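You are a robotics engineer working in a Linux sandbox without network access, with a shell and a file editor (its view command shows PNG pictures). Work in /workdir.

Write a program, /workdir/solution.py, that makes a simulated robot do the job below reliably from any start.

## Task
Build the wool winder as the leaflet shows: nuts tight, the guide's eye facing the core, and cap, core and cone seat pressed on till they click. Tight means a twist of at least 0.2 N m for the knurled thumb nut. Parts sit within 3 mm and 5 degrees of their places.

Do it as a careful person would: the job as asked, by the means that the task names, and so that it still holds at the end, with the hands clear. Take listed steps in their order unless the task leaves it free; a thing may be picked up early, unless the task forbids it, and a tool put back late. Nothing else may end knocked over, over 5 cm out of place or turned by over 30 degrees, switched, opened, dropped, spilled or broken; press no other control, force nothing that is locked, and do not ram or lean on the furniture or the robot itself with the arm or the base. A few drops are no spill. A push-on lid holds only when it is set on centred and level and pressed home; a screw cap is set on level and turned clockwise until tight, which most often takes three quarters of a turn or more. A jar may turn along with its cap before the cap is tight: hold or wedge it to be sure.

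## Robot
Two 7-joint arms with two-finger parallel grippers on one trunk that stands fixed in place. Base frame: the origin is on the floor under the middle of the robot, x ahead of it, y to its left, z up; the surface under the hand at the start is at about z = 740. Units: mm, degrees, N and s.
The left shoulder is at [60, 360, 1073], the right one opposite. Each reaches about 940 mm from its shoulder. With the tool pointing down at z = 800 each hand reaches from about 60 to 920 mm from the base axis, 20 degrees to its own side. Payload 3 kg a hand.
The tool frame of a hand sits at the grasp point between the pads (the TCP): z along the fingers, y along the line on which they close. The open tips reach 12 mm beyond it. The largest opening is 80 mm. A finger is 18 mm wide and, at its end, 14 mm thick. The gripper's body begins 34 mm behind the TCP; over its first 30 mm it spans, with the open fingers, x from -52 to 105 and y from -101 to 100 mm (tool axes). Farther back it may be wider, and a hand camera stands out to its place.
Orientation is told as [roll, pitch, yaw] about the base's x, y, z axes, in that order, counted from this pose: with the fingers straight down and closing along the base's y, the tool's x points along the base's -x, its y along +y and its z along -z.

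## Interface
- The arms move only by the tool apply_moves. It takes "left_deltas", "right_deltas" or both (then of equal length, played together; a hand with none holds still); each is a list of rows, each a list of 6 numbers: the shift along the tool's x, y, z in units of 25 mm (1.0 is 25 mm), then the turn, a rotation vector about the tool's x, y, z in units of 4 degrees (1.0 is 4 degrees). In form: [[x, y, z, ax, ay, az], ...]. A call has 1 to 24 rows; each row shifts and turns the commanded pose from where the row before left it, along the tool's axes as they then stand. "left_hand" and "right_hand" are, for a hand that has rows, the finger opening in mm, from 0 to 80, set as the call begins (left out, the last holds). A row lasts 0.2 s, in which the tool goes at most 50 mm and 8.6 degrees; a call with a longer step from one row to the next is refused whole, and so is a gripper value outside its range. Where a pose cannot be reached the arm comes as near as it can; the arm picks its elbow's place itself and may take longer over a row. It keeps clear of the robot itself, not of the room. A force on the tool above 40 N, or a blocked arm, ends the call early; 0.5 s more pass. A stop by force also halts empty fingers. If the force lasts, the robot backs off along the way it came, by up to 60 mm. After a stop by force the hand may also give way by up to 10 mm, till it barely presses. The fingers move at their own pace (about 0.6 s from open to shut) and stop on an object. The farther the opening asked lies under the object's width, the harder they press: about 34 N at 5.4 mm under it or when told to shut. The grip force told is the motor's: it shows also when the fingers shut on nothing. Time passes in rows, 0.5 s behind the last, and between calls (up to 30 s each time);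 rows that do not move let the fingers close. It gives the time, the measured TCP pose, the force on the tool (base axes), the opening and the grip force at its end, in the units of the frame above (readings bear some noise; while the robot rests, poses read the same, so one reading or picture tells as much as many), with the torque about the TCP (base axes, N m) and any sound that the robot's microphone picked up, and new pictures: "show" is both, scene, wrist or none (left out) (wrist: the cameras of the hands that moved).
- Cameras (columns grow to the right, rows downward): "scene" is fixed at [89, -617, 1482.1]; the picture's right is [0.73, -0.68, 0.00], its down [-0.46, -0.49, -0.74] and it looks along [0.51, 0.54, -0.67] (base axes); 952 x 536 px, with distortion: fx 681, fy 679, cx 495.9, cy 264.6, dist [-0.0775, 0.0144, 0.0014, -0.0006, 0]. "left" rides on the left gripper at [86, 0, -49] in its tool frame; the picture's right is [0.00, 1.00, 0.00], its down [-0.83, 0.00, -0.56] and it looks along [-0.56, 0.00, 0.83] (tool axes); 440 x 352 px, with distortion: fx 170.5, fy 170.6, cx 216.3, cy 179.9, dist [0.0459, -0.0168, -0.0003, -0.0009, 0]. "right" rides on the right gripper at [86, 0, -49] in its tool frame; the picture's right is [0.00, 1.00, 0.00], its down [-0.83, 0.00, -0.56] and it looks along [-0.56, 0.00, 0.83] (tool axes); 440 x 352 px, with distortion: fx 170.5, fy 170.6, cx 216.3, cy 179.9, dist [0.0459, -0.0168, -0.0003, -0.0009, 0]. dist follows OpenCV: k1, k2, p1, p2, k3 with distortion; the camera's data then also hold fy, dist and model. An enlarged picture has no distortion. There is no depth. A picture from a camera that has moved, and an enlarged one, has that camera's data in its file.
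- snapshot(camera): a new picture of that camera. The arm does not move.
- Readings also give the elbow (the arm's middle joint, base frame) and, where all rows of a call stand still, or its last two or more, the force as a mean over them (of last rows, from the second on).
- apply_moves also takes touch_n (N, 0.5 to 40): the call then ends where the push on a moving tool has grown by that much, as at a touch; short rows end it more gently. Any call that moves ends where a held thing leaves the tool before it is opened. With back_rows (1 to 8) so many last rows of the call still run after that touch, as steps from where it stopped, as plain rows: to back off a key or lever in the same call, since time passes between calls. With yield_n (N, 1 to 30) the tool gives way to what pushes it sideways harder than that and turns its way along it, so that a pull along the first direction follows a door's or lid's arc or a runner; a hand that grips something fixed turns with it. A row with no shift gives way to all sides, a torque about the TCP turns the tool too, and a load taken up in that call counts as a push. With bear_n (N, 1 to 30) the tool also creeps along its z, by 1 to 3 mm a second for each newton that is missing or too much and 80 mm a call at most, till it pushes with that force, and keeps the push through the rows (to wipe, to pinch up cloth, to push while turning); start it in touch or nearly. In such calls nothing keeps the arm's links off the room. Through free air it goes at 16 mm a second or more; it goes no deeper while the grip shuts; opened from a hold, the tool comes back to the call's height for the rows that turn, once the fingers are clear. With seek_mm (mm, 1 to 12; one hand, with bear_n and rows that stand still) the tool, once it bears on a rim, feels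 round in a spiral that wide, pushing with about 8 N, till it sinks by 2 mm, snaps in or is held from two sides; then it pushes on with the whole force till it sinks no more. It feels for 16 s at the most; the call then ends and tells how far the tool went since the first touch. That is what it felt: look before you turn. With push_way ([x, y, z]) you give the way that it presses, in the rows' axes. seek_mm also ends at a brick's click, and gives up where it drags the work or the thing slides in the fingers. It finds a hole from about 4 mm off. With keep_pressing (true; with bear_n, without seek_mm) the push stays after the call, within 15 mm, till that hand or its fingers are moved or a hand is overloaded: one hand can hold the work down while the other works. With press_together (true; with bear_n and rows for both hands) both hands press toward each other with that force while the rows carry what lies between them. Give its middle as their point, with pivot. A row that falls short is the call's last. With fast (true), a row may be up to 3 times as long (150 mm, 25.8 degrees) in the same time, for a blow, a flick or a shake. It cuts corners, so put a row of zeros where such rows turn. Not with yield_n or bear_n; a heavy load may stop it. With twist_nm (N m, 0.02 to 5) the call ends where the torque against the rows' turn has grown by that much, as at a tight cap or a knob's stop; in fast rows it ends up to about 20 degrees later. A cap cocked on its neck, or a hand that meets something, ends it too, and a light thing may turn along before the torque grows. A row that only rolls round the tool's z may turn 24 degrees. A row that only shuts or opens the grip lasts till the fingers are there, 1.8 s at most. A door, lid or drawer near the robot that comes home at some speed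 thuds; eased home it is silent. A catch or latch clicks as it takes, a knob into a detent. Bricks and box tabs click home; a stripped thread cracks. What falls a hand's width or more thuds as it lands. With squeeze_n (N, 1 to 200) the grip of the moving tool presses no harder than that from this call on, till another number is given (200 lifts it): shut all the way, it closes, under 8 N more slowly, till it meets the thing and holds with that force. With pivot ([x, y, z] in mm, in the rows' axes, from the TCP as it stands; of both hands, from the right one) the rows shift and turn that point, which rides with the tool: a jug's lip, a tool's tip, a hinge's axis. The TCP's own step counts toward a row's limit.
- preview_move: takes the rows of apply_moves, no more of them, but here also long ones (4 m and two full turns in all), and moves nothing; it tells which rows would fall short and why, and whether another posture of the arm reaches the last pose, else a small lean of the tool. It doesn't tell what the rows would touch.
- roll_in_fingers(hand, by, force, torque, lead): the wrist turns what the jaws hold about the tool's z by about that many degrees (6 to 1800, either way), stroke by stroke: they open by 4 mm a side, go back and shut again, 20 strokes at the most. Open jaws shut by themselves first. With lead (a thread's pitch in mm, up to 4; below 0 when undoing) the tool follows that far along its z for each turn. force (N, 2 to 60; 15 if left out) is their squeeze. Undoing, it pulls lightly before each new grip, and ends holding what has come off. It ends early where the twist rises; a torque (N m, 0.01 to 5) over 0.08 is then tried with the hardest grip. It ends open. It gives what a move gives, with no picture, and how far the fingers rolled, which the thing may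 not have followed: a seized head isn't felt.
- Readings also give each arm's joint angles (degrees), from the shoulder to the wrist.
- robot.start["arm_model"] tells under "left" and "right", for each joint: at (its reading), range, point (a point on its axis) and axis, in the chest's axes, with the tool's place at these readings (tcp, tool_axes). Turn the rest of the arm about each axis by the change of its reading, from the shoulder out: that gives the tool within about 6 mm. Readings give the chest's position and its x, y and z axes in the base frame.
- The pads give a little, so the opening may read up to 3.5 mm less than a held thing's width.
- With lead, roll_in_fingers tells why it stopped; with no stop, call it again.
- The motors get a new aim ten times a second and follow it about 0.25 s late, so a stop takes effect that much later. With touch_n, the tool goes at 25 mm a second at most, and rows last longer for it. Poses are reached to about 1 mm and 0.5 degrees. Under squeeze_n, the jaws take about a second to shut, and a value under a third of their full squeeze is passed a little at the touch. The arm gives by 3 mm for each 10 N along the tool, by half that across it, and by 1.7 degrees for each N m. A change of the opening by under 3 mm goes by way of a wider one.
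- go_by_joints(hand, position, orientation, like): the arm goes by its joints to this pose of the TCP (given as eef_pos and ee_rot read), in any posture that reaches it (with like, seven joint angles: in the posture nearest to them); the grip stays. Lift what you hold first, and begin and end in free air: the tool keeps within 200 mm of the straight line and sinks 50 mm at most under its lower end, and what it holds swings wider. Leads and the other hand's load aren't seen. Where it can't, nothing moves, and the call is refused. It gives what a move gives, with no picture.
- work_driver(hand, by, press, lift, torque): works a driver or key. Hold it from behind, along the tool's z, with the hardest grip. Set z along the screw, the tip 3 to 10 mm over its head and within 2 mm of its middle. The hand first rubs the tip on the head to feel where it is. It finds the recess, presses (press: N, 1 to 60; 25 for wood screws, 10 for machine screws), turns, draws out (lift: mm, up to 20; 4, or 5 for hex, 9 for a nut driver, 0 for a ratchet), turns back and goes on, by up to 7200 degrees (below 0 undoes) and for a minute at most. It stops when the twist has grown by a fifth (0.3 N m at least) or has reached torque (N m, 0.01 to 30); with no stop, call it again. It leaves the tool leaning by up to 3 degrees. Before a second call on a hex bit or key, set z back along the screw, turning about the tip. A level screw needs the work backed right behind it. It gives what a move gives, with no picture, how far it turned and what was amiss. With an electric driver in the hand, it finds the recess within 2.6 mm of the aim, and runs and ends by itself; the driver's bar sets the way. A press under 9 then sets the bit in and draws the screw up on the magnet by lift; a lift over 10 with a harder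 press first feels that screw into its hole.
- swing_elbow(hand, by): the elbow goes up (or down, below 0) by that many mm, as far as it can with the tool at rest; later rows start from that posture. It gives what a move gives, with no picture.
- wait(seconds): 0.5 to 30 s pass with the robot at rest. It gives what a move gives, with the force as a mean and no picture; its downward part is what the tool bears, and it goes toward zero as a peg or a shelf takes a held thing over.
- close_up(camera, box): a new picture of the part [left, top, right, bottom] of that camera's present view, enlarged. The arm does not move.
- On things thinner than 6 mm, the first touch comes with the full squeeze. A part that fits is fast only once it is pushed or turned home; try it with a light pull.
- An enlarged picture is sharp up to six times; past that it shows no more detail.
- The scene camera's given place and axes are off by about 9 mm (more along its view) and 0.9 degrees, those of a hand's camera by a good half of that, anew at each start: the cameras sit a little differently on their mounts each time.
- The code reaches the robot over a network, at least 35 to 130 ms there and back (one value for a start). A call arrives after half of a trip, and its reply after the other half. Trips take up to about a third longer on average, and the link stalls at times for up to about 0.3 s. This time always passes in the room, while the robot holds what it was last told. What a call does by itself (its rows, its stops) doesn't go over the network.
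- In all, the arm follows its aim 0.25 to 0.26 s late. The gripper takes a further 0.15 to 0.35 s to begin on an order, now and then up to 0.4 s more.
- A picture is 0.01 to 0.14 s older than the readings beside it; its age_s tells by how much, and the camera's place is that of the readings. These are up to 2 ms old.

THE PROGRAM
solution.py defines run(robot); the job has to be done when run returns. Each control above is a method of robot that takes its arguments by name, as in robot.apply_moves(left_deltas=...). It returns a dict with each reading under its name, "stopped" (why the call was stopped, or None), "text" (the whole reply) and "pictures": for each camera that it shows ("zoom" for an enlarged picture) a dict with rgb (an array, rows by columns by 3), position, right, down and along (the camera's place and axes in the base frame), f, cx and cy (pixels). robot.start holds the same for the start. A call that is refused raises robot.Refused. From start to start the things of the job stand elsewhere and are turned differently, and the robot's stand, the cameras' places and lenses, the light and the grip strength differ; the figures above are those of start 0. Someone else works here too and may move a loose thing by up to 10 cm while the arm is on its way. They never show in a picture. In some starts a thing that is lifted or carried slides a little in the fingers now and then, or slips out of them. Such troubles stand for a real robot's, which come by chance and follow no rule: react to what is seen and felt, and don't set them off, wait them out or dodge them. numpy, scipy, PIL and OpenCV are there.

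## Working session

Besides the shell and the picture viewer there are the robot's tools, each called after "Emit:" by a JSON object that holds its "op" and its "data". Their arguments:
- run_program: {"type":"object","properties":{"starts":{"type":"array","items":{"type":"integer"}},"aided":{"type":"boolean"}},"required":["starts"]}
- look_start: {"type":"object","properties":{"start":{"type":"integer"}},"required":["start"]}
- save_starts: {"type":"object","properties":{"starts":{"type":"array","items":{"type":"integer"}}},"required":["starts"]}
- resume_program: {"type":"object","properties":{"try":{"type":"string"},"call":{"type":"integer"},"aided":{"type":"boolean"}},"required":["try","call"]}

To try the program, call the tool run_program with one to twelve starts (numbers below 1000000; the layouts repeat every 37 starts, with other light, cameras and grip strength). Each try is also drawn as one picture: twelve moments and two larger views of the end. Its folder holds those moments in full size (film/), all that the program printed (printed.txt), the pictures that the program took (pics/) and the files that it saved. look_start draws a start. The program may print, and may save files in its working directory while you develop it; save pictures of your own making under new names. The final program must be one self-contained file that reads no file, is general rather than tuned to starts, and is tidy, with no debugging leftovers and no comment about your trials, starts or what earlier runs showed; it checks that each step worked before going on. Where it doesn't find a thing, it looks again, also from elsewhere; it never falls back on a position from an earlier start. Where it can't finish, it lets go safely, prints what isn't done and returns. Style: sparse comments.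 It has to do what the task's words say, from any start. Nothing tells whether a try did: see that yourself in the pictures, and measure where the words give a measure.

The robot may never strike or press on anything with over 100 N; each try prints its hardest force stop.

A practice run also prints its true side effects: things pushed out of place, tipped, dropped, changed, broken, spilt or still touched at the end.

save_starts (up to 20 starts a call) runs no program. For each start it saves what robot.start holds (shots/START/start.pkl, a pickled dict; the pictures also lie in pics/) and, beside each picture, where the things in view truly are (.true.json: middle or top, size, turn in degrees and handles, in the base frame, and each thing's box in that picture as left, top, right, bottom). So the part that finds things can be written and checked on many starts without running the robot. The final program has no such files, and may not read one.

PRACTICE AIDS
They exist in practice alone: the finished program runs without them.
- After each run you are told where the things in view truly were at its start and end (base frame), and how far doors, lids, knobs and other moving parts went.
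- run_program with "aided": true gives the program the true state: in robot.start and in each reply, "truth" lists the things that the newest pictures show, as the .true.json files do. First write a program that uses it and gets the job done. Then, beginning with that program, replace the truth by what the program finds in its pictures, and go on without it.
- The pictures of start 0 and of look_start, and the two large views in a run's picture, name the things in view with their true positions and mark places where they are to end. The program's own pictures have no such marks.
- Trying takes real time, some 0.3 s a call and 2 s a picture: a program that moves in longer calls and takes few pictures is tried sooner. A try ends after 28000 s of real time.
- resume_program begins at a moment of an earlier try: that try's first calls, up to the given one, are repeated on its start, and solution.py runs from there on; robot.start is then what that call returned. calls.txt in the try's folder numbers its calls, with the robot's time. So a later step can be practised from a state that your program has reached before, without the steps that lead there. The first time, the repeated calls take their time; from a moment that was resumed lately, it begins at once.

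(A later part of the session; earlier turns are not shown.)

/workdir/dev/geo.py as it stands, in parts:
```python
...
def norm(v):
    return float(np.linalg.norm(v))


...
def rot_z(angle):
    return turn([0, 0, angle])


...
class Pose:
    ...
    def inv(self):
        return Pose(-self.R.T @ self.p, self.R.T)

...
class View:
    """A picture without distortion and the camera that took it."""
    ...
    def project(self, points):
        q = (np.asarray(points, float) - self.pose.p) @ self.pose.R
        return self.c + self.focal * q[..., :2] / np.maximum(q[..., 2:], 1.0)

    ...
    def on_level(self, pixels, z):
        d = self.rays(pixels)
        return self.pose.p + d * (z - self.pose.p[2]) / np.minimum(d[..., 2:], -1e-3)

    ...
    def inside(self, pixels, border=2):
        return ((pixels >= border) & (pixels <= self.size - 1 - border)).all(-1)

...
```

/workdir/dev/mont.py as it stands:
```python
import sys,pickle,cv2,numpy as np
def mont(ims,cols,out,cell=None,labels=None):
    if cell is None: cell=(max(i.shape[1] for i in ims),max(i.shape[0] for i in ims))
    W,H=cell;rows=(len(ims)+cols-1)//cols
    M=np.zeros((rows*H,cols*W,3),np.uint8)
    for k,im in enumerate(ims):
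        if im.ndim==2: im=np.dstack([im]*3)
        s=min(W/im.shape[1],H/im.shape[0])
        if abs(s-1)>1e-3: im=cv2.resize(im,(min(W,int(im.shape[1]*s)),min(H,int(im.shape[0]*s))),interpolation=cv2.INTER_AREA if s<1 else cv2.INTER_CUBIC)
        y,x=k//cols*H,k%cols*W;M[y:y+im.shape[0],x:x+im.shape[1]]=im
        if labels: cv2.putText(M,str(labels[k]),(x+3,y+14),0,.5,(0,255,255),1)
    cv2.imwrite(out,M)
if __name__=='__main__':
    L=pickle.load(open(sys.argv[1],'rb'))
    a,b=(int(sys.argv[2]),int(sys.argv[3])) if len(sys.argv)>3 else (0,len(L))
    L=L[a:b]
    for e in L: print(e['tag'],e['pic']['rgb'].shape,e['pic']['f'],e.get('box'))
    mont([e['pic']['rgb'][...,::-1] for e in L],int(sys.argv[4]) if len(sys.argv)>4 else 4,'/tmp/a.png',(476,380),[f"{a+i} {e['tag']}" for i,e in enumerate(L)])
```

Emit:
{"op": "resume_program", "data": {"try": "009_start2", "call": 105, "aided": true}}

```text
start 2: the program ran to its end; ended at 535 s after 88 calls; force stops 0; side effects: none; picture: runs/011_start2/film.png
truly, at the start (base frame, mm): large white gear middle [506.0, 175.0, 762.0], turned 125.0 degrees; yellow gear middle [699.0, 319.0, 751.0], turned 84.0 degrees; small orange gear middle [720.0, 602.0, 762.0], turned 77.0 degrees; black spacer middle [556.0, 61.0, 752.0], turned -111.0 degrees; black spacer middle [473.0, 549.0, 752.0], turned -69.0 degrees; gear cover middle [800.0, 417.0, 757.0], turned -76.0 degrees; red crank middle [720.0, -348.0, 764.0], turned 21.0 degrees; black platter middle [612.0, -175.0, 760.0], turned -10.0 degrees; yarn guide middle [828.0, -288.0, 807.0], turned -7.0 degrees; white tension disc middle [639.0, -269.0, 744.0], turned 96.0 degrees; white tension disc middle [792.0, 129.0, 744.0], turned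 78.0 degrees; tension spring middle [735.0, -126.0, 749.0], turned 154.0 degrees; black axle cap middle [532.0, -39.0, 748.0], turned -46.0 degrees; teal core middle [817.0, -17.0, 781.0], turned -92.0 degrees; knurled thumb nut middle [606.0, 333.0, 748.0], turned -142.0 degrees; knurled thumb nut middle [767.0, -83.0, 748.0], turned 155.0 degrees
truly, at the end (base frame, mm): large white gear middle [672.0, 201.0, 776.0], turned 127.0 degrees; yellow gear middle [829.0, 189.0, 751.0], turned 175.0 degrees; small orange gear middle [672.0, 104.0, 776.0], turned 49.0 degrees; black spacer middle [673.0, 50.0, 764.0], turned -112.0 degrees; black spacer middle [695.0, 269.0, 764.0], turned -149.0 degrees; gear cover middle [672.0, 153.0, 779.0], turned -90.0 degrees; red crank middle [720.0, -348.0, 764.0], turned 21.0 degrees; black platter middle [608.0, -186.0, 760.0], turned -22.0 degrees; yarn guide middle [602.0, 104.0, 811.0], turned 90.0 degrees; white tension disc middle [607.0, 16.0, 768.0], turned 107.0 degrees; white tension disc middle [792.0, 129.0, 744.0], turned 78.0 degrees; tension spring middle [608.0, 16.0, 782.0], turned 160.0 degrees; black axle cap middle [532.0, -39.0, 748.0], turned -46.0 degrees; teal core middle [662.0, 105.0, 823.0], turned -97.0 degrees; knurled thumb nut middle [672.0, 255.0, 790.0], turned -89.0 degrees; knurled thumb nut middle [767.0, -83.0, 748.0], turned 155.0 degrees
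topped in row 2 (right hand): it sank and bears again, or is held from two sides; the commanded pose is now the measured one
  over seat -5.3
   truth {'name': 'white tension disc', 'centre': [607.0, 16.0, 768.0], 'yaw': 106.0, 'tilt': 0, 'foot_top_z': [764.0, 773.0]}
   truth {'name': 'white tension disc', 'centre': [792.0, 129.0, 744.0], 'yaw': 78.0, 'tilt': 0, 'foot_top_z': [740.0, 749.0]}
spring shut t=498 p=[ 736.  -124.9   16.3] F=[ 0.2 -0.7  0.2] T=[ 0.01  0.   -0.02] w=12.5 g=30.0 
  err [1.8  2.07 0.8 ] [-0.2   0.17  0.7 ]
insert t=504 p=[606.5  14.1  71.5] F=[ 0.4 -0.3  0.1] T=[ 0.01  0.   -0.02] w=12.4 g=30.0 stopped in row 7 (right hand): the force on the tool changed by as much as was asked; the commanded pose now lies on the row's line, as far along as the tool got
  over seat 20.5
seek t=512 p=[608.5  16.7  47.7] F=[-0.9 -0.7  2.1] T=[0.   0.01 0.  ] w=12.4 g=30.5 the right tool went since the first touch: [2.2, 2.4, -1.0] | stopped in row 2 (right hand): it sank and bears again, or is held from two sides; the commanded pose is now the measured one
  over seat -3.3
   truth {'name': 'tension spring', 'centre': [608.0, 16.0, 782.0], 'yaw': 160.0, 'tilt': 0, 'foot_top_z': [773.0, 791.0]}
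guide t=519 p=[ 830.4 -288.9  110.3] F=[ 0.3 -0.5  0.8] T=[ 0.01  0.03 -0.02] w=29.3 g=0.0 
shut t=520 p=[ 830.3 -288.8  110. ] F=[ 0.5 -0.5  0.5] T=[-0.01  0.    0.03] w=4.6 g=30.4 
   truth {'name': 'yarn guide', 'centre': [828.0, -288.0, 807.0], 'yaw': -7.0, 'tilt': 0, 'foot_top_z': [748.0, 865.0]}
draw t=522 p=[ 829.9 -288.7  140. ] F=[ 0.7  0.4 -0.7] T=[-0.01 -0.01  0.01] w=4.6 g=29.7 
hover t=528 p=[604.2 102.9 137.7] F=[0.5 0.  0.4] T=[-0.02 -0.01 -0.02] w=4.6 g=30.3 
   truth {'name': 'yarn guide', 'centre': [604.0, 101.0, 834.0], 'yaw': 90.0, 'tilt': 0, 'foot_top_z': [775.0, 893.0]}
insert t=529 p=[603.1 104.6 131.6] F=[-0.8  0.9  0. ] T=[ 0.01 -0.03 -0.03] w=4.6 g=29.9 stopped in row 4 (right hand): the force on the tool changed by as much as was asked; the commanded pose now lies on the row's line, as far along as the tool got
  over seat 16.1
seek t=532 p=[602.4 105.5 114.2] F=[-0.3 -0.6  1.8] T=[-0.05  0.03  0.03] w=4.6 g=29.8 the right tool went since the first touch: [-0.9, 0.6, -16.4] | stopped in row 2 (right hand): it sank and bears again, or is held from two sides; the commanded pose is now the measured one
  over seat -1.3
   truth {'name': 'yarn guide', 'centre': [602.0, 104.0, 811.0], 'yaw': 90.0, 'tilt': 0, 'foot_top_z': [752.0, 869.0]}
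```

```bash
cd /workdir/dev; head -42 ../runs/011_start2/printed.txt | cut -c1-300 | sed 's/; the commanded pose.*//'; python mont.py ../runs/011_start2/log.pkl 0 15 5 >/dev/null
```

```text
platter shut t=396 p=[ 612.1 -174.9   36.4] F=[ 0.1 -0.8  0.7] T=[-0.03  0.01  0.02] w=21.8 g=29.9 
   truth {'name': 'small orange gear', 'centre': [672.0, 104.0, 776.0], 'yaw': 50.0, 'tilt': 0, 'foot_top_z': [754.0, 798.0]}
   truth {'name': 'black platter', 'centre': [612.0, -175.0, 760.0], 'yaw': -10.0, 'tilt': 0, 'foot_top_z': [740.0, 781.0]}
STOP t=398 p=[656.1  29.1 123.8] F=[-1.3  2.2 -0.6] T=[-0.22 -0.09  0.02] w=0.1 g=23.4 stopped in row 8 (right hand): the held thing left the tool
  err [-14.9  -80.05  26.9 ] [11.2  47.35  4.1 ]
   truth {'name': 'small orange gear', 'centre': [672.0, 104.0, 776.0], 'yaw': 50.0, 'tilt': 0, 'foot_top_z': [754.0, 798.0]}
   truth {'name': 'black platter', 'centre': [608.0, -186.0, 760.0], 'yaw': -22.0, 'tilt': 180, 'foot_top_z': [740.0, 781.0]}
insert t=403 p=[683.3 150.6  85. ] F=[ 0.4  0.6 -0.7] T=[ 0.01 -0.01  0.04] w=0.1 g=23.1 
  over seat 3.0
seek t=415 p=[682.2 150.   65.7] F=[-0.1  0.  -1.4] T=[ 0.   -0.03 -0.01] w=0.1 g=23.5 right hand out of reach, approached as far as the arm can: row 2 (row 2: the arm is stretched; short by 0.0 mm and 0.0 degrees)
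  over seat -16.3
   truth {'name': 'black platter', 'centre': [608.0, -186.0, 760.0], 'yaw': -22.0, 'tilt': 180, 'foot_top_z': [740.0, 781.0]}
core t=422 p=[818.  -15.8  67.6] F=[ 0.4 -0.2 -0.5] T=[-0.02 -0.02  0.02] w=47.9 g=0.0 
shut t=423 p=[818.  -16.   67.2] F=[-0.5 -0.1 -0.3] T=[-0.01  0.    0.  ] w=29.7 g=29.6 
hover t=428 p=[674.2 104.1 156.8] F=[-0.1  0.4 -0.5] T=[-0.01  0.02  0.  ] w=29.7 g=29.9 
   truth {'name': 'teal core', 'centre': [673.0, 104.0, 871.0], 'yaw': -92.0, 'tilt': 0, 'foot_top_z': [830.0, 912.0]}
insert t=430 p=[673.7 104.7 128.4] F=[ 0.1  0.4 -0.5] T=[ 0.01  0.02 -0.03] w=29.7 g=29.8 
  over seat -4.6
press t=432 p=[674.5 105.4 118. ] F=[ 1.2 -0.1 -0.2] T=[ 0.01 -0.01  0.  ] w=29.7 g=30.0 
  over seat -15.0
   truth {'name': 'black platter', 'centre': [608.0, -186.0, 760.0], 'yaw': -22.0, 'tilt': 180, 'foot_top_z': [740.0, 781.0]}
   truth {'name': 'teal core', 'centre': [662.0, 105.0, 823.0], 'yaw': -97.0, 'tilt': 13, 'foot_top_z': [777.0, 869.0]}
press t=442 p=[674.5 104.9 140.8] F=[0.1 0.4 0.8] T=[0.   0.02 0.02] w=0.4 g=23.7 
  over seat -20.2
   truth {'name': 'black platter', 'centre': [608.0, -186.0, 760.0], 'yaw': -22.0, 'tilt': 180, 'foot_top_z': [740.0, 781.0]}
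   truth {'name': 'teal core', 'centre': [662.0, 105.0, 823.0], 'yaw': -97.0, 'tilt': 13, 'foot_top_z': [777.0, 869.0]}
cone shut t=451 p=[ 464.  -203.2   15.1] F=[-0.3 -1.1 -0.5] T=[ 0.03  0.01 -0.02] w=49.2 g=30.4 
  err [ 0.26 -1.4   0.  ] [-0.74  0.7   0.1 ]
insert t=459 p=[672.4 -29.4  40.4] F=[ 0.9 -1.4 -0.5] T=[-0.01  0.03 -0.01] w=49.2 g=30.0 stopped in row 4 (right hand): the force on the tool changed by as much as was asked
  over seat 12.4
press t=461 p=[672.3 -29.8  28.6] F=[-3.5 -4.7  2. ] T=[-0.02 -0.01 -0.05] w=49.2 g=29.6 
  over seat 0.6
press t=470 p=[673.3 -28.   60.3] F=[-10.6  -6.   31.7] T=[-0.15  0.26  0.05] w=0.1 g=23.9 heard: snap
  over seat 0.5
disc shut t=477 p=[ 640.7 -268.6   13.7] F=[0.1 0.1 1.4] T=[0.04 0.02 0.  ] w=26.7 g=30.4 
  err [1.2  1.57 0.1 ] [-0.7  -0.13 -0.1 ]
insert t=483 p=[606.6  14.4  88.2] F=[0.8 0.6 1.4] T=[0.01 0.   0.01] w=26.4 g=29.2 stopped in row 3 (right hand): the force on the tool changed by as much as was asked
  over seat 42.2
seek t=490 p=[608.2  15.3  40.7] F=[ 0.3  0.2 -0.7] T=[0.   0.02 0.01] w=26.4 g=28.8 the right tool went since the first touch: [0.6, 0.8, -28.5] | stopped in row 2 (right hand): it sank and bears again, or is held from two sides
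  over seat -5.3
   truth {'name': 'white tension disc', 'centre': [607.0, 16.0, 768.0], 'yaw': 106.0, 'tilt': 0, 'foot_top_z': [764.0, 773.0]}
   truth {'name': 'white tension disc', 'centre': [792.0, 129.0, 744.0], 'yaw': 78.0, 'tilt': 0, 'foot_top_z': [740.0, 749.0]}
```

View /tmp/a.png

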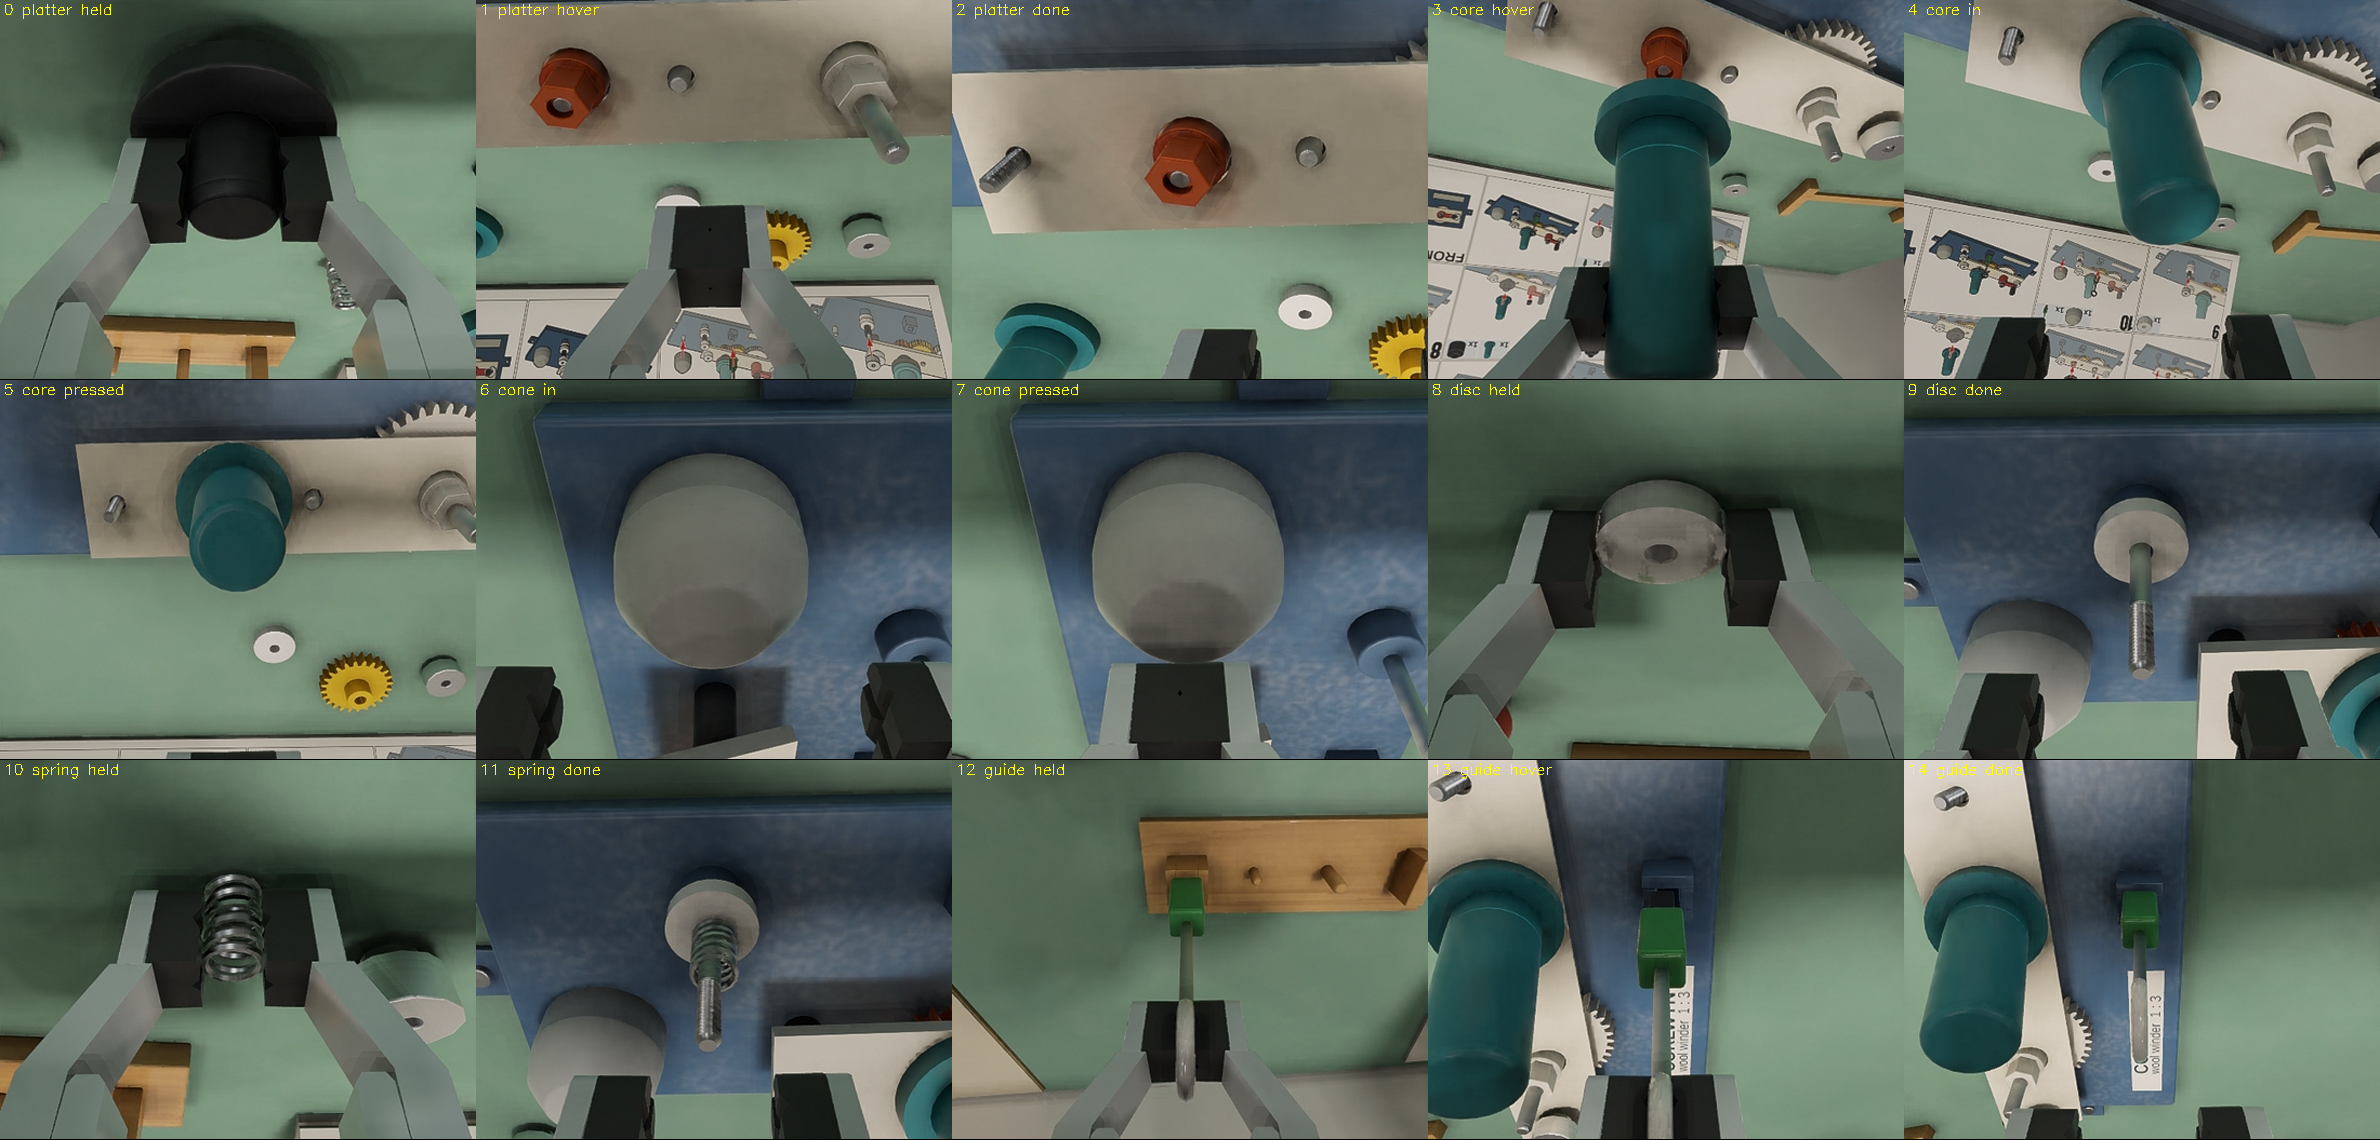

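```bash
cd /workdir/dev; ls ../runs/008_start2/film ../runs/009_start2/pics | head -40; python - <<'EOF'
from mont import *
import glob
ims=[];lab=[]
for f in sorted(glob.glob('/workdir/runs/008_start2/film/*'))[3:]+sorted(glob.glob('/workdir/runs/009_start2/film/*'))[2:8]:
    ims.append(cv2.imread(f)[120:340,280:620]);lab.append(f[14:17]+' '+f.split('/')[-1])
mont(ims,5,'/tmp/a.png',(408,264),lab)
EOF
paste <(cut -d' ' -f1-4 ../runs/008_start2/calls.txt) <(head -47 ../runs/009_start2/calls.txt| cut -d' ' -f2) | awk 'NR%4==0'
```

```text
../runs/008_start2/film:
00_0s.png
01_5s.png
02_12s.png
03_18s.png
04_24s.png
05_30s.png
06_42s.png
07_52s.png
08_58s.png
09_64s.png
10_74s.png
11_76s.png

../runs/009_start2/pics:
059_zoom.json
059_zoom.png
070_zoom.json
070_zoom.png
075_zoom.json
075_zoom.png
090_zoom.json
090_zoom.png
095_zoom.json
095_zoom.png
101_zoom.json
101_zoom.png
103_zoom.json
103_zoom.png
108_zoom.json
108_zoom.png
113_zoom.json
113_zoom.png
120_zoom.json
120_zoom.png
123_zoom.json
123_zoom.png
126_zoom.json
126_zoom.png
129_zoom.json
4 5.3 s close_up	5.2
8 12.3 s apply_moves	12.2
12 16.4 s apply_moves	16.3
16 21.2 s apply_moves	21.1
20 30.0 s apply_moves	28.5
24 36.3 s apply_moves	34.0
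28 42.3 s apply_moves	39.8
32 52.3 s apply_moves	48.4
36 58.1 s apply_moves	54.3
40 64.0 s apply_moves	60.3
44 73.5 s apply_moves	71.0
```

View /tmp/a.png

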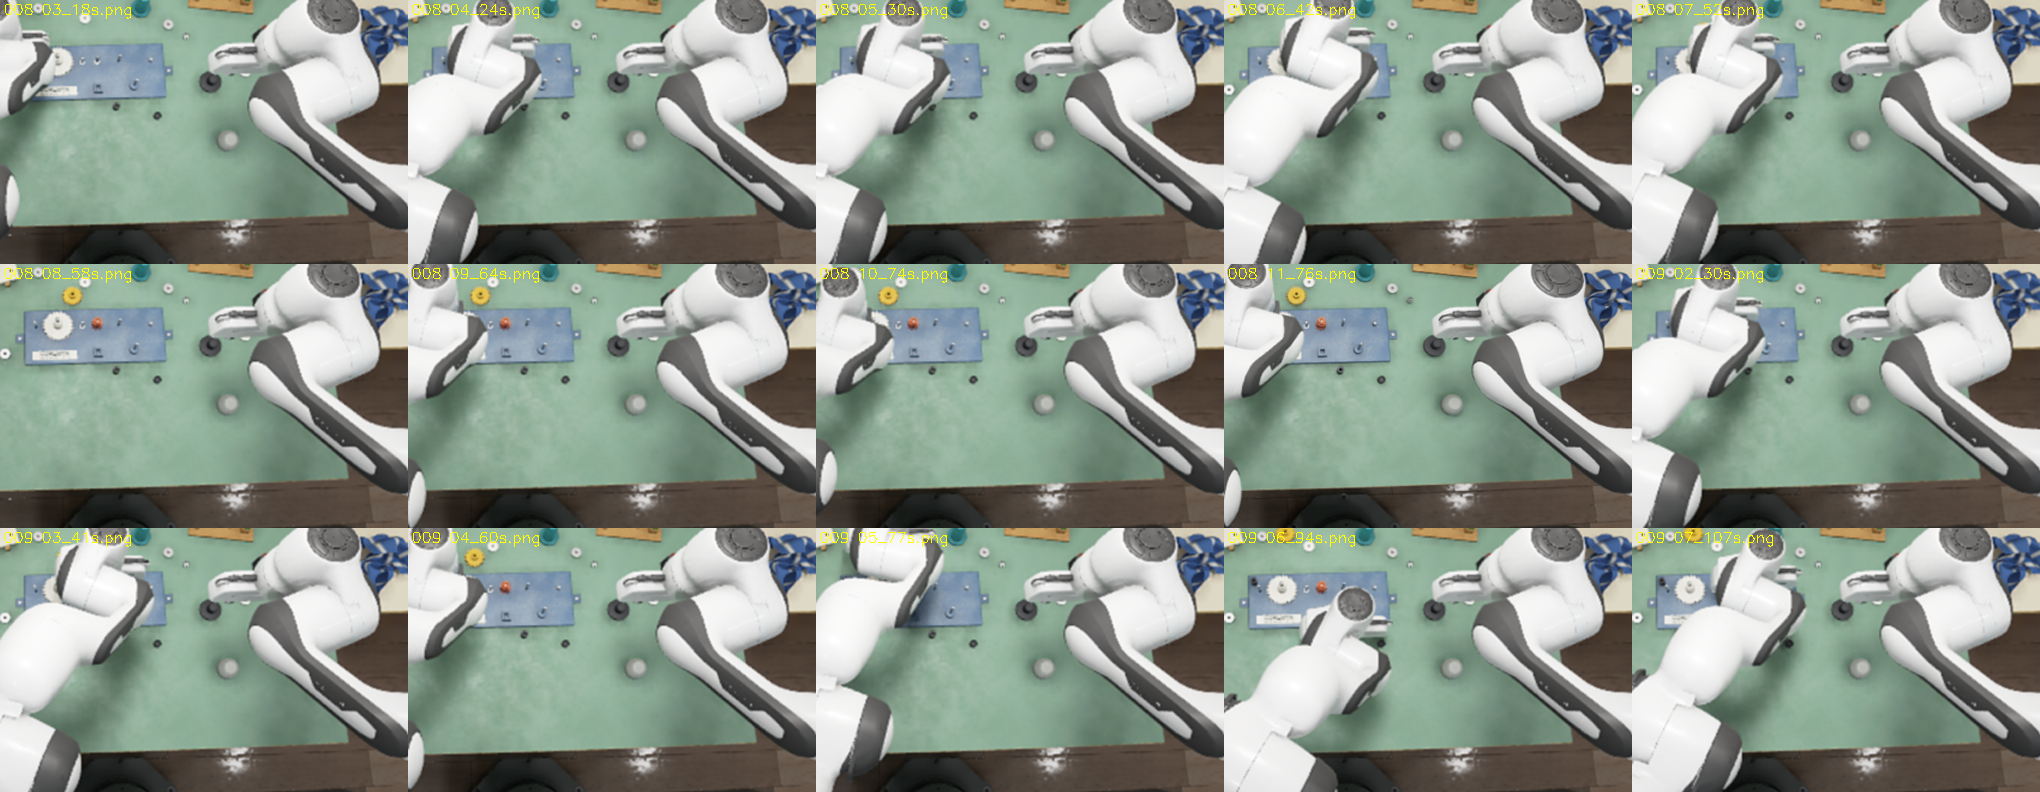

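```bash
cd /workdir/dev; cat > t.py <<'EOF'
from ba import *
import glob
ims=[];lab=[]
for s in(0,1,3,7,8,11,12,14,15,16,17,18):
    L=pickle.load(open(f'/workdir/runs/007_start{s}/log.pkl','rb'))
    xs=np.arange(1120,280,-2.);ys=np.arange(760,-760,-2.)
    P=np.stack(np.broadcast_arrays(xs[:,None],ys[None],740.),-1)
    out=np.zeros(P.shape,np.uint8);best=np.zeros(P.shape[:2])
    for e in L:
        v=View(e['pic']);px=v.project(P);d=P-v.pose.p
        q=v.f/np.linalg.norm(d,axis=-1)**2*v.inside(px)*((d@v.pose.axis)>0)*(px[...,1]<(225 if e['tag']=='far' else 999))
        im=cv2.remap(v.rgb,px.astype(np.float32),None,cv2.INTER_LINEAR);m=q>best;out[m]=im[m];best[m]=q[m]
    ims.append(out[...,::-1]);lab.append(s)
mont(ims,3,'/tmp/a.png',(660,365),lab)
EOF
python t.py
```

```text
(no output)
```

View /tmp/a.png

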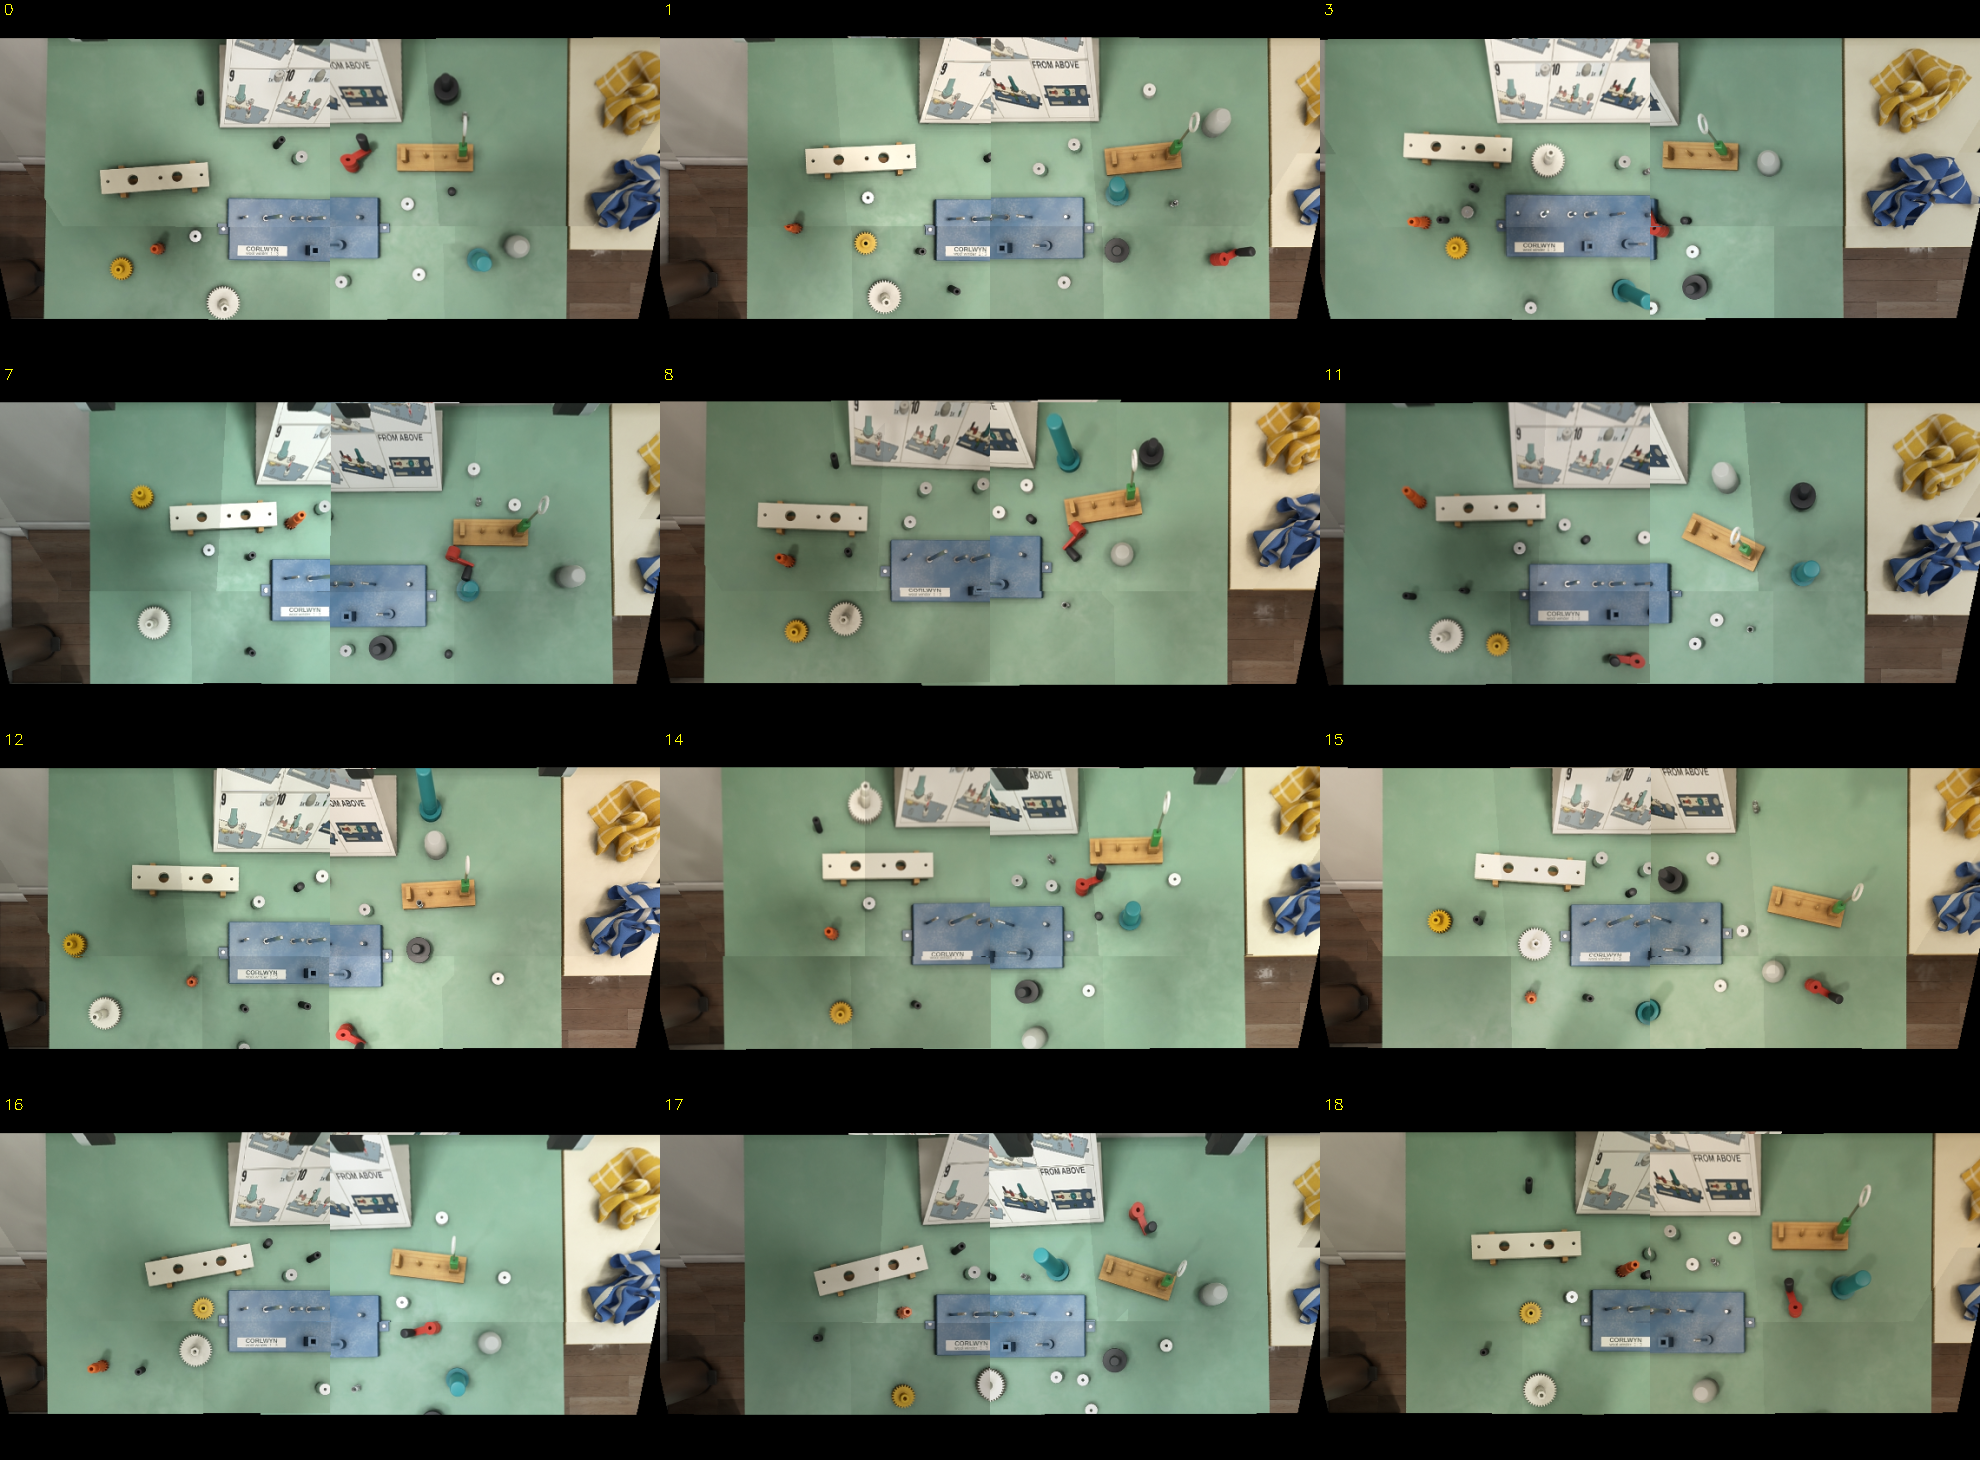

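```bash
cd /workdir/dev; cat fit_base.py | head -30; python - <<'EOF'
import pickle
from mont import *
L=pickle.load(open('/workdir/runs/006_start2/log.pkl','rb'))
print([(i,e['tag']) for i,e in enumerate(L)])
L2=pickle.load(open('/workdir/runs/009_start2/log.pkl','rb'))
ims=[e['pic']['rgb'][...,::-1] for e in L if e['tag'] in('cover','guide','rack')]
ims.append(cv2.imread('/workdir/runs/009_start2/film/09_144s.png')[110:260,200:390])
ims.append(cv2.imread('/workdir/shots/2/pics/000_right.png'))
mont(ims,4,'/tmp/a.png',(476,380))
EOF
```

```text
from ba import *
L=[e for e in pickle.load(open('/workdir/runs/005_start2/log.pkl','rb')) if e['tag']=='base']
D=dict(x=653,y=186,yaw=-90,z=740,top=10,u0=-82,u1=262,v0=-94,v1=42,l0=-60,l1=45,lv0=-83,lv1=-62,s1=-55,B=60.3,C=96.6,s2=151,peg=230,tu=185,tv=-66,ku=96.6,kv=-70,kw=11.5,ki=5.5,kh=25,
  hs=58,hA=82,hB=42,hC=50,hp=24,ht=75,rs=3,ra=4,rp=5,rb=11.5,hb=20,rw=6.5,hw=11,rt=2.3,rat=3,rpt=4)
for s in('left','right'):
    for i in range(7):D[f'{s}{i}']=0.
def base(D,posts=True):
    g=D;S=Shape();t=g['top']
    S.outline(rectangle(g['u0'],g['u1'],g['v0'],g['v1']),t-.5,60).solid(rectangle(g['u0'],g['u1'],g['v0'],g['v1']),0,t-.5)
    S.outline(rectangle(g['l0'],g['l1'],g['lv0'],g['lv1']),t,20)
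    if posts:
        for u,v,r,h,rt in((g['s1'],0,g['rs'],g['hs'],g['rt']),(0,0,g['ra'],g['hA'],g['rat']),(g['B'],0,g['ra'],g['hB'],g['rat']),(g['C'],0,g['ra'],g['hC'],g['rat']),(g['s2'],0,g['rs'],g['hs'],g['rt']),(g['peg'],0,g['rp'],g['hp'],g['rpt']),(g['tu'],g['tv'],g['rs'],g['ht'],g['rt'])):
            S.cone(r,t,r,h-1.5,(u,v),12).ring(rt,h,(u,v),14)
        for u in(0,g['B'],g['C']):S.ring(g['rw'],g['hw'],(u,0),20)
        S.drum(g['rb'],t,g['hb'],(g['tu'],g['tv']))
        k=g['kw'];S.prism(rectangle(-k,k,-k,k)+[g['ku'],g['kv']],t,g['kh']);k=g['ki'];S.outline(rectangle(-k,k,-k,k)+[g['ku'],g['kv']],g['kh'])
    return S,Pose([g['x'],g['y'],g['z']],rot_z(g['yaw']))
if __name__=='__main__':
    V=[(View(e['pic']),e['side']) for e in L]
    f0=lambda D:base(D,False)
    cam=[f'{s}{i}' for s in('left','right') for i in range(6)]
    pr={f'{s}{i}':(5 if i<3 else .6) for s in('left','right') for i in range(7)}
    D,S=bundle(D,cam+['x','y','yaw','top','u1','v0','l0','l1','lv0','lv1'],[(v,f0,s) for v,s in V],(6,4,3,2,1,.5,.5),pr);show(D,S)
    pickle.dump(D,open('/tmp/D.pkl','wb'))
    mont([draw(v,*base(D),2) for v,s in V[:12:2]],3,'/tmp/a.png',(640,512))
[(0, 'white'), (1, 'white'), (2, 'white'), (3, 'yellow'), (4, 'yellow'), (5, 'yellow'), (6, 'orange'), (7, 'orange'), (8, 'orange'), (9, 'spacer'), (10, 'spacer'), (11, 'spacer'), (12, 'nut'), (13, 'nut'), (14, 'nut'), (15, 'cover'), (16, 'cover'), (17, 'cover'), (18, 'cover'), (19, 'cover'), (20, 'cone'), (21, 'cone'), (22, 'cone'), (23, 'cap'), (24, 'cap'), (25, 'cap'), (26, 'platter'), (27, 'platter'), (28, 'platter'), (29, 'disc'), (30, 'disc'), (31, 'disc'), (32, 'spring'), (33, 'spring'), (34, 'spring'), (35, 'core'), (36, 'core'), (37, 'core'), (38, 'crank'), (39, 'crank'), (40, 'crank'), (41, 'crank'), (42, 'crank'),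 (43, 'guide'), (44, 'guide'), (45, 'guide'), (46, 'guide'), (47, 'rack'), (48, 'rack'), (49, 'f60'), (50, 'f60'), (51, 'f40'), (52, 'f40'), (53, 'f20'), (54, 'f20'), (55, 'f8'), (56, 'f8'), (57, 'grip'), (58, 'grip'), (59, 'grip'), (60, 'grip')]
```

View /tmp/a.png

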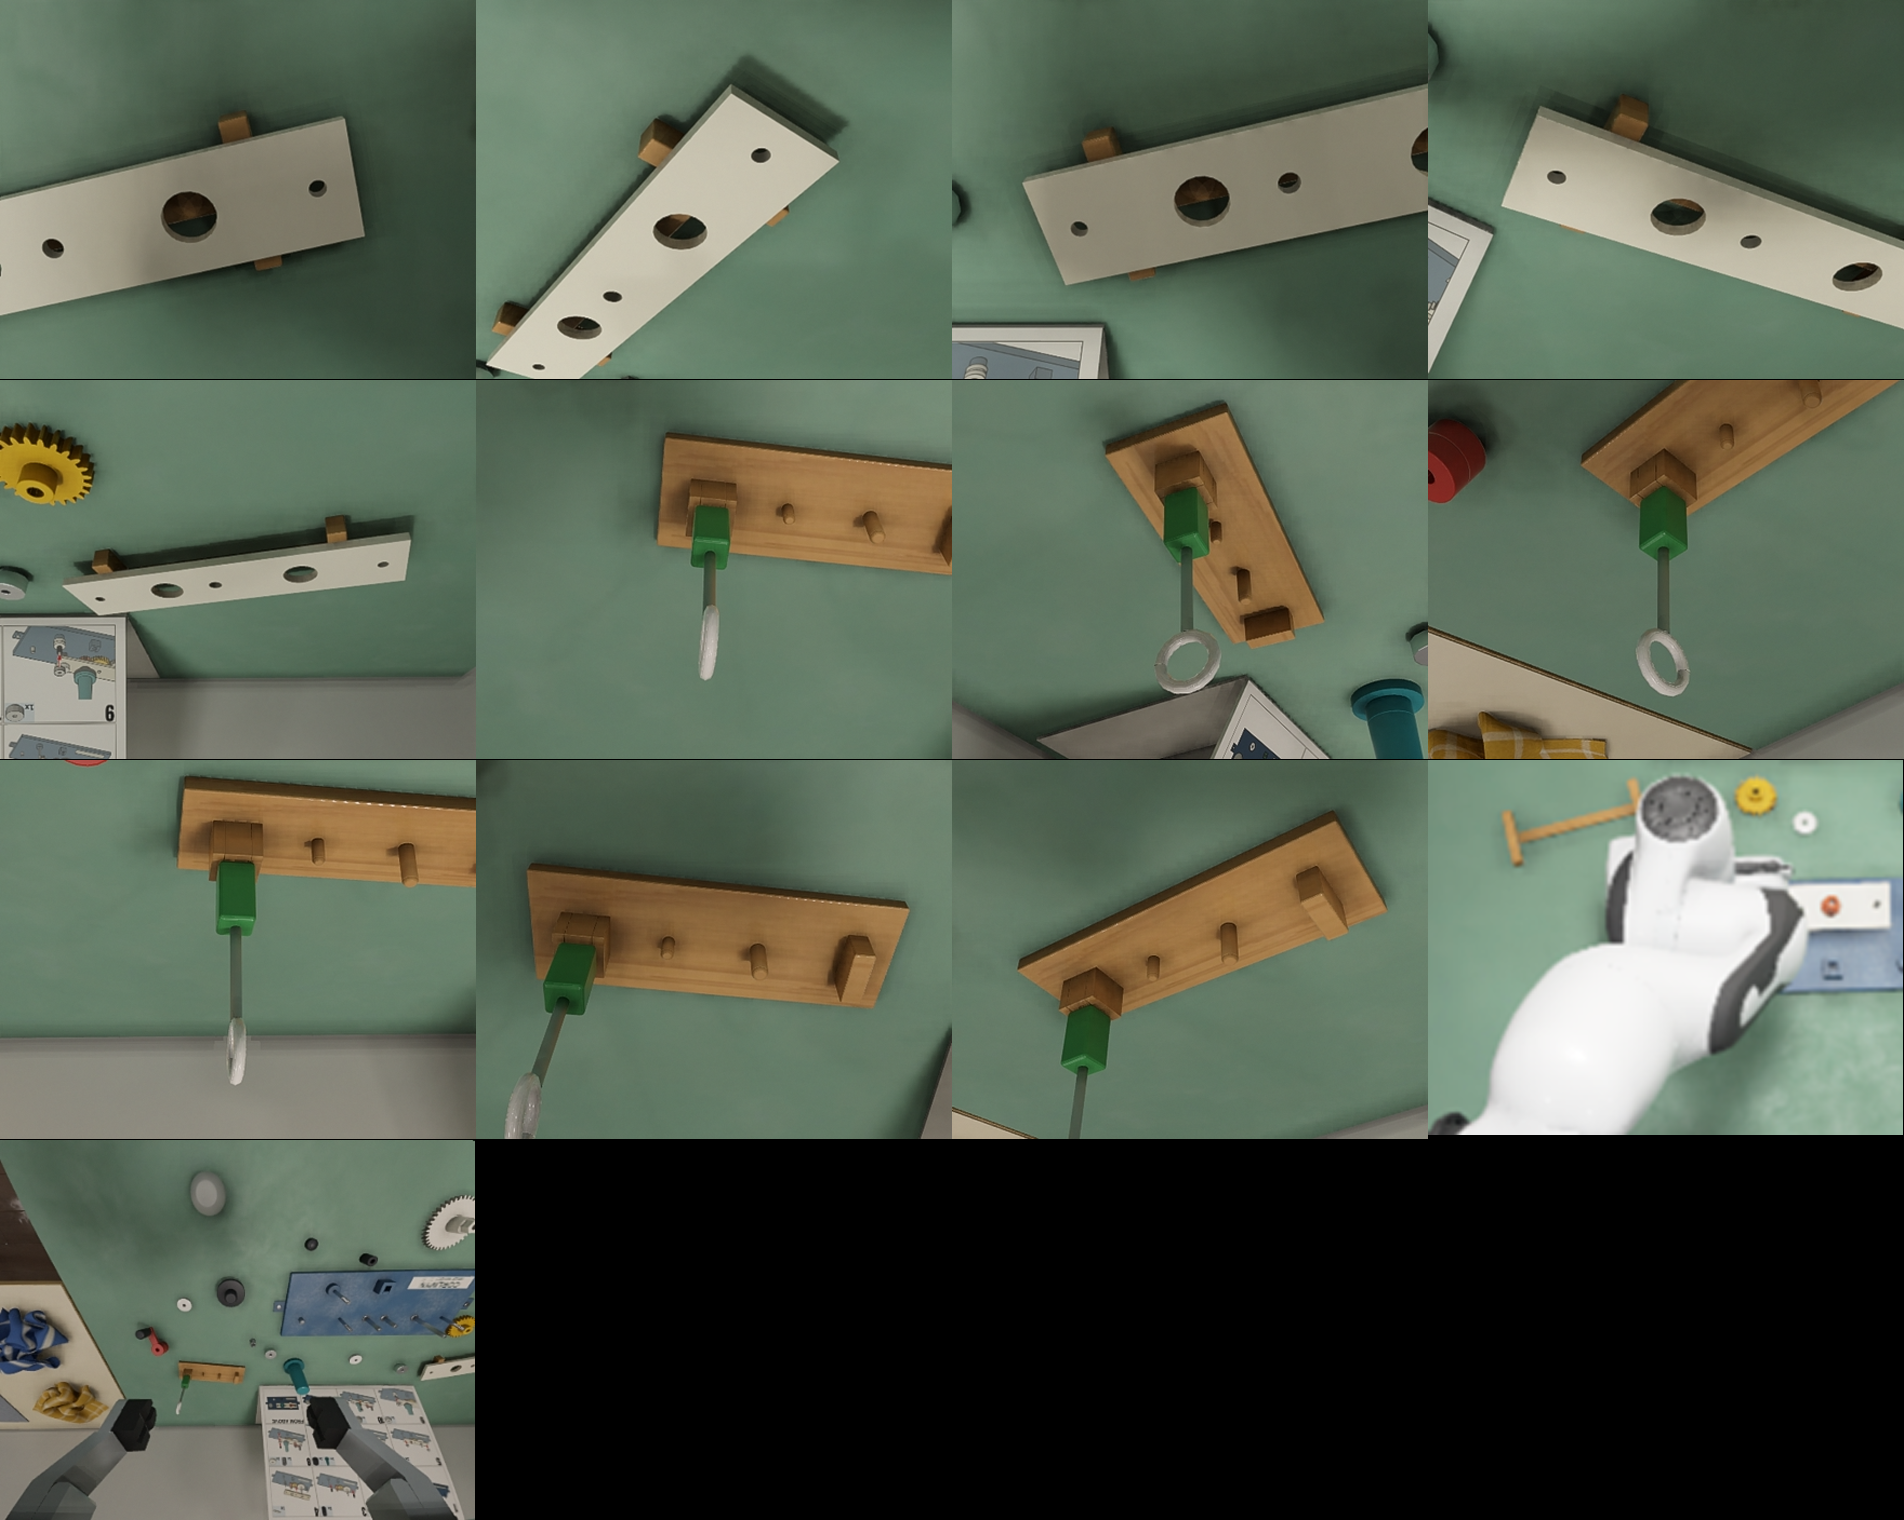

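```bash
cd /workdir/dev; cat > t.py <<'EOF'
from ba import *
L=pickle.load(open('/workdir/runs/006_start2/log.pkl','rb'));J,_=pickle.load(open('joint2.pkl','rb'))
V=lambda i:View(L[i]['pic'],J[L[i]['side']][:7])
C=Pose([788.9,463.9,740],rot_z(-76.29));B=Pose([672.5,201.2,740],rot_z(-89.94))
k=440/476
def lv(i,px,z,F):return F.inv(V(i).on_level(np.array(px)*k,740+z))
print(lv(15,[(219,123),(249,118),(256,269),(282,264)],14,C))
print(lv(17,[(1083-952,141),(1113-952,136),(1131-952,280),(1154-952,277)],14,C))
print('foot',lv(19,[(128,617-380),(2,613-380),(160,677-380),(300,679-380)],0,B))
S=pickle.load(open('/workdir/shots/2/start.pkl','rb'));p=S['pictures']['right'];print(p.keys())
v=View(p,J['right'][:7]);print(B.inv(v.on_level(np.array([(261,1386-1140),(414,1386-1140),(2,1160-1140+0),(130,1400-1140)])*k,740)))
im=cv2.resize(v.rgb[...,::-1],None,fx=3,fy=3,interpolation=cv2.INTER_CUBIC)
for lean,c in((15,(0,0,255)),(20,(0,255,0)),(25,(255,0,0))):
  for u in(-119,301):
    P=np.array([[u,228+h*np.sin(np.radians(lean)),h*np.cos(np.radians(lean))] for h in np.arange(0,300,20.)])
    for q in v.project(B(P)):cv2.circle(im,tuple(((q+.5)*3).astype(int)),2,c,-1)
cv2.imwrite('/tmp/a.png',im[560:,600:])
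EOF
python t.py
```

```text
[[-21.96 -34.07  14.  ]
 [-34.23 -33.18  14.  ]
 [-21.51  34.87  14.  ]
 [-33.46  35.17  14.  ]]
[[138.12 -34.72  14.  ]
 [125.62 -33.86  14.  ]
 [138.74  35.19  14.  ]
 [127.89  36.12  14.  ]]
foot [[-117.14  232.71    0.  ]
 [  -5.2   222.05    0.  ]
 [-116.87  422.62    0.  ]
 [-299.94  436.08    0.  ]]
dict_keys(['position', 'right', 'down', 'along', 'f', 'cx', 'cy', 'fy', 'dist', 'model', 'age_s', 'rgb'])
[[ 295.32  224.94    0.  ]
 [-147.05  231.84    0.  ]
 [ 690.16 -252.44    0.  ]
 [ 688.86  282.88    0.  ]]
```

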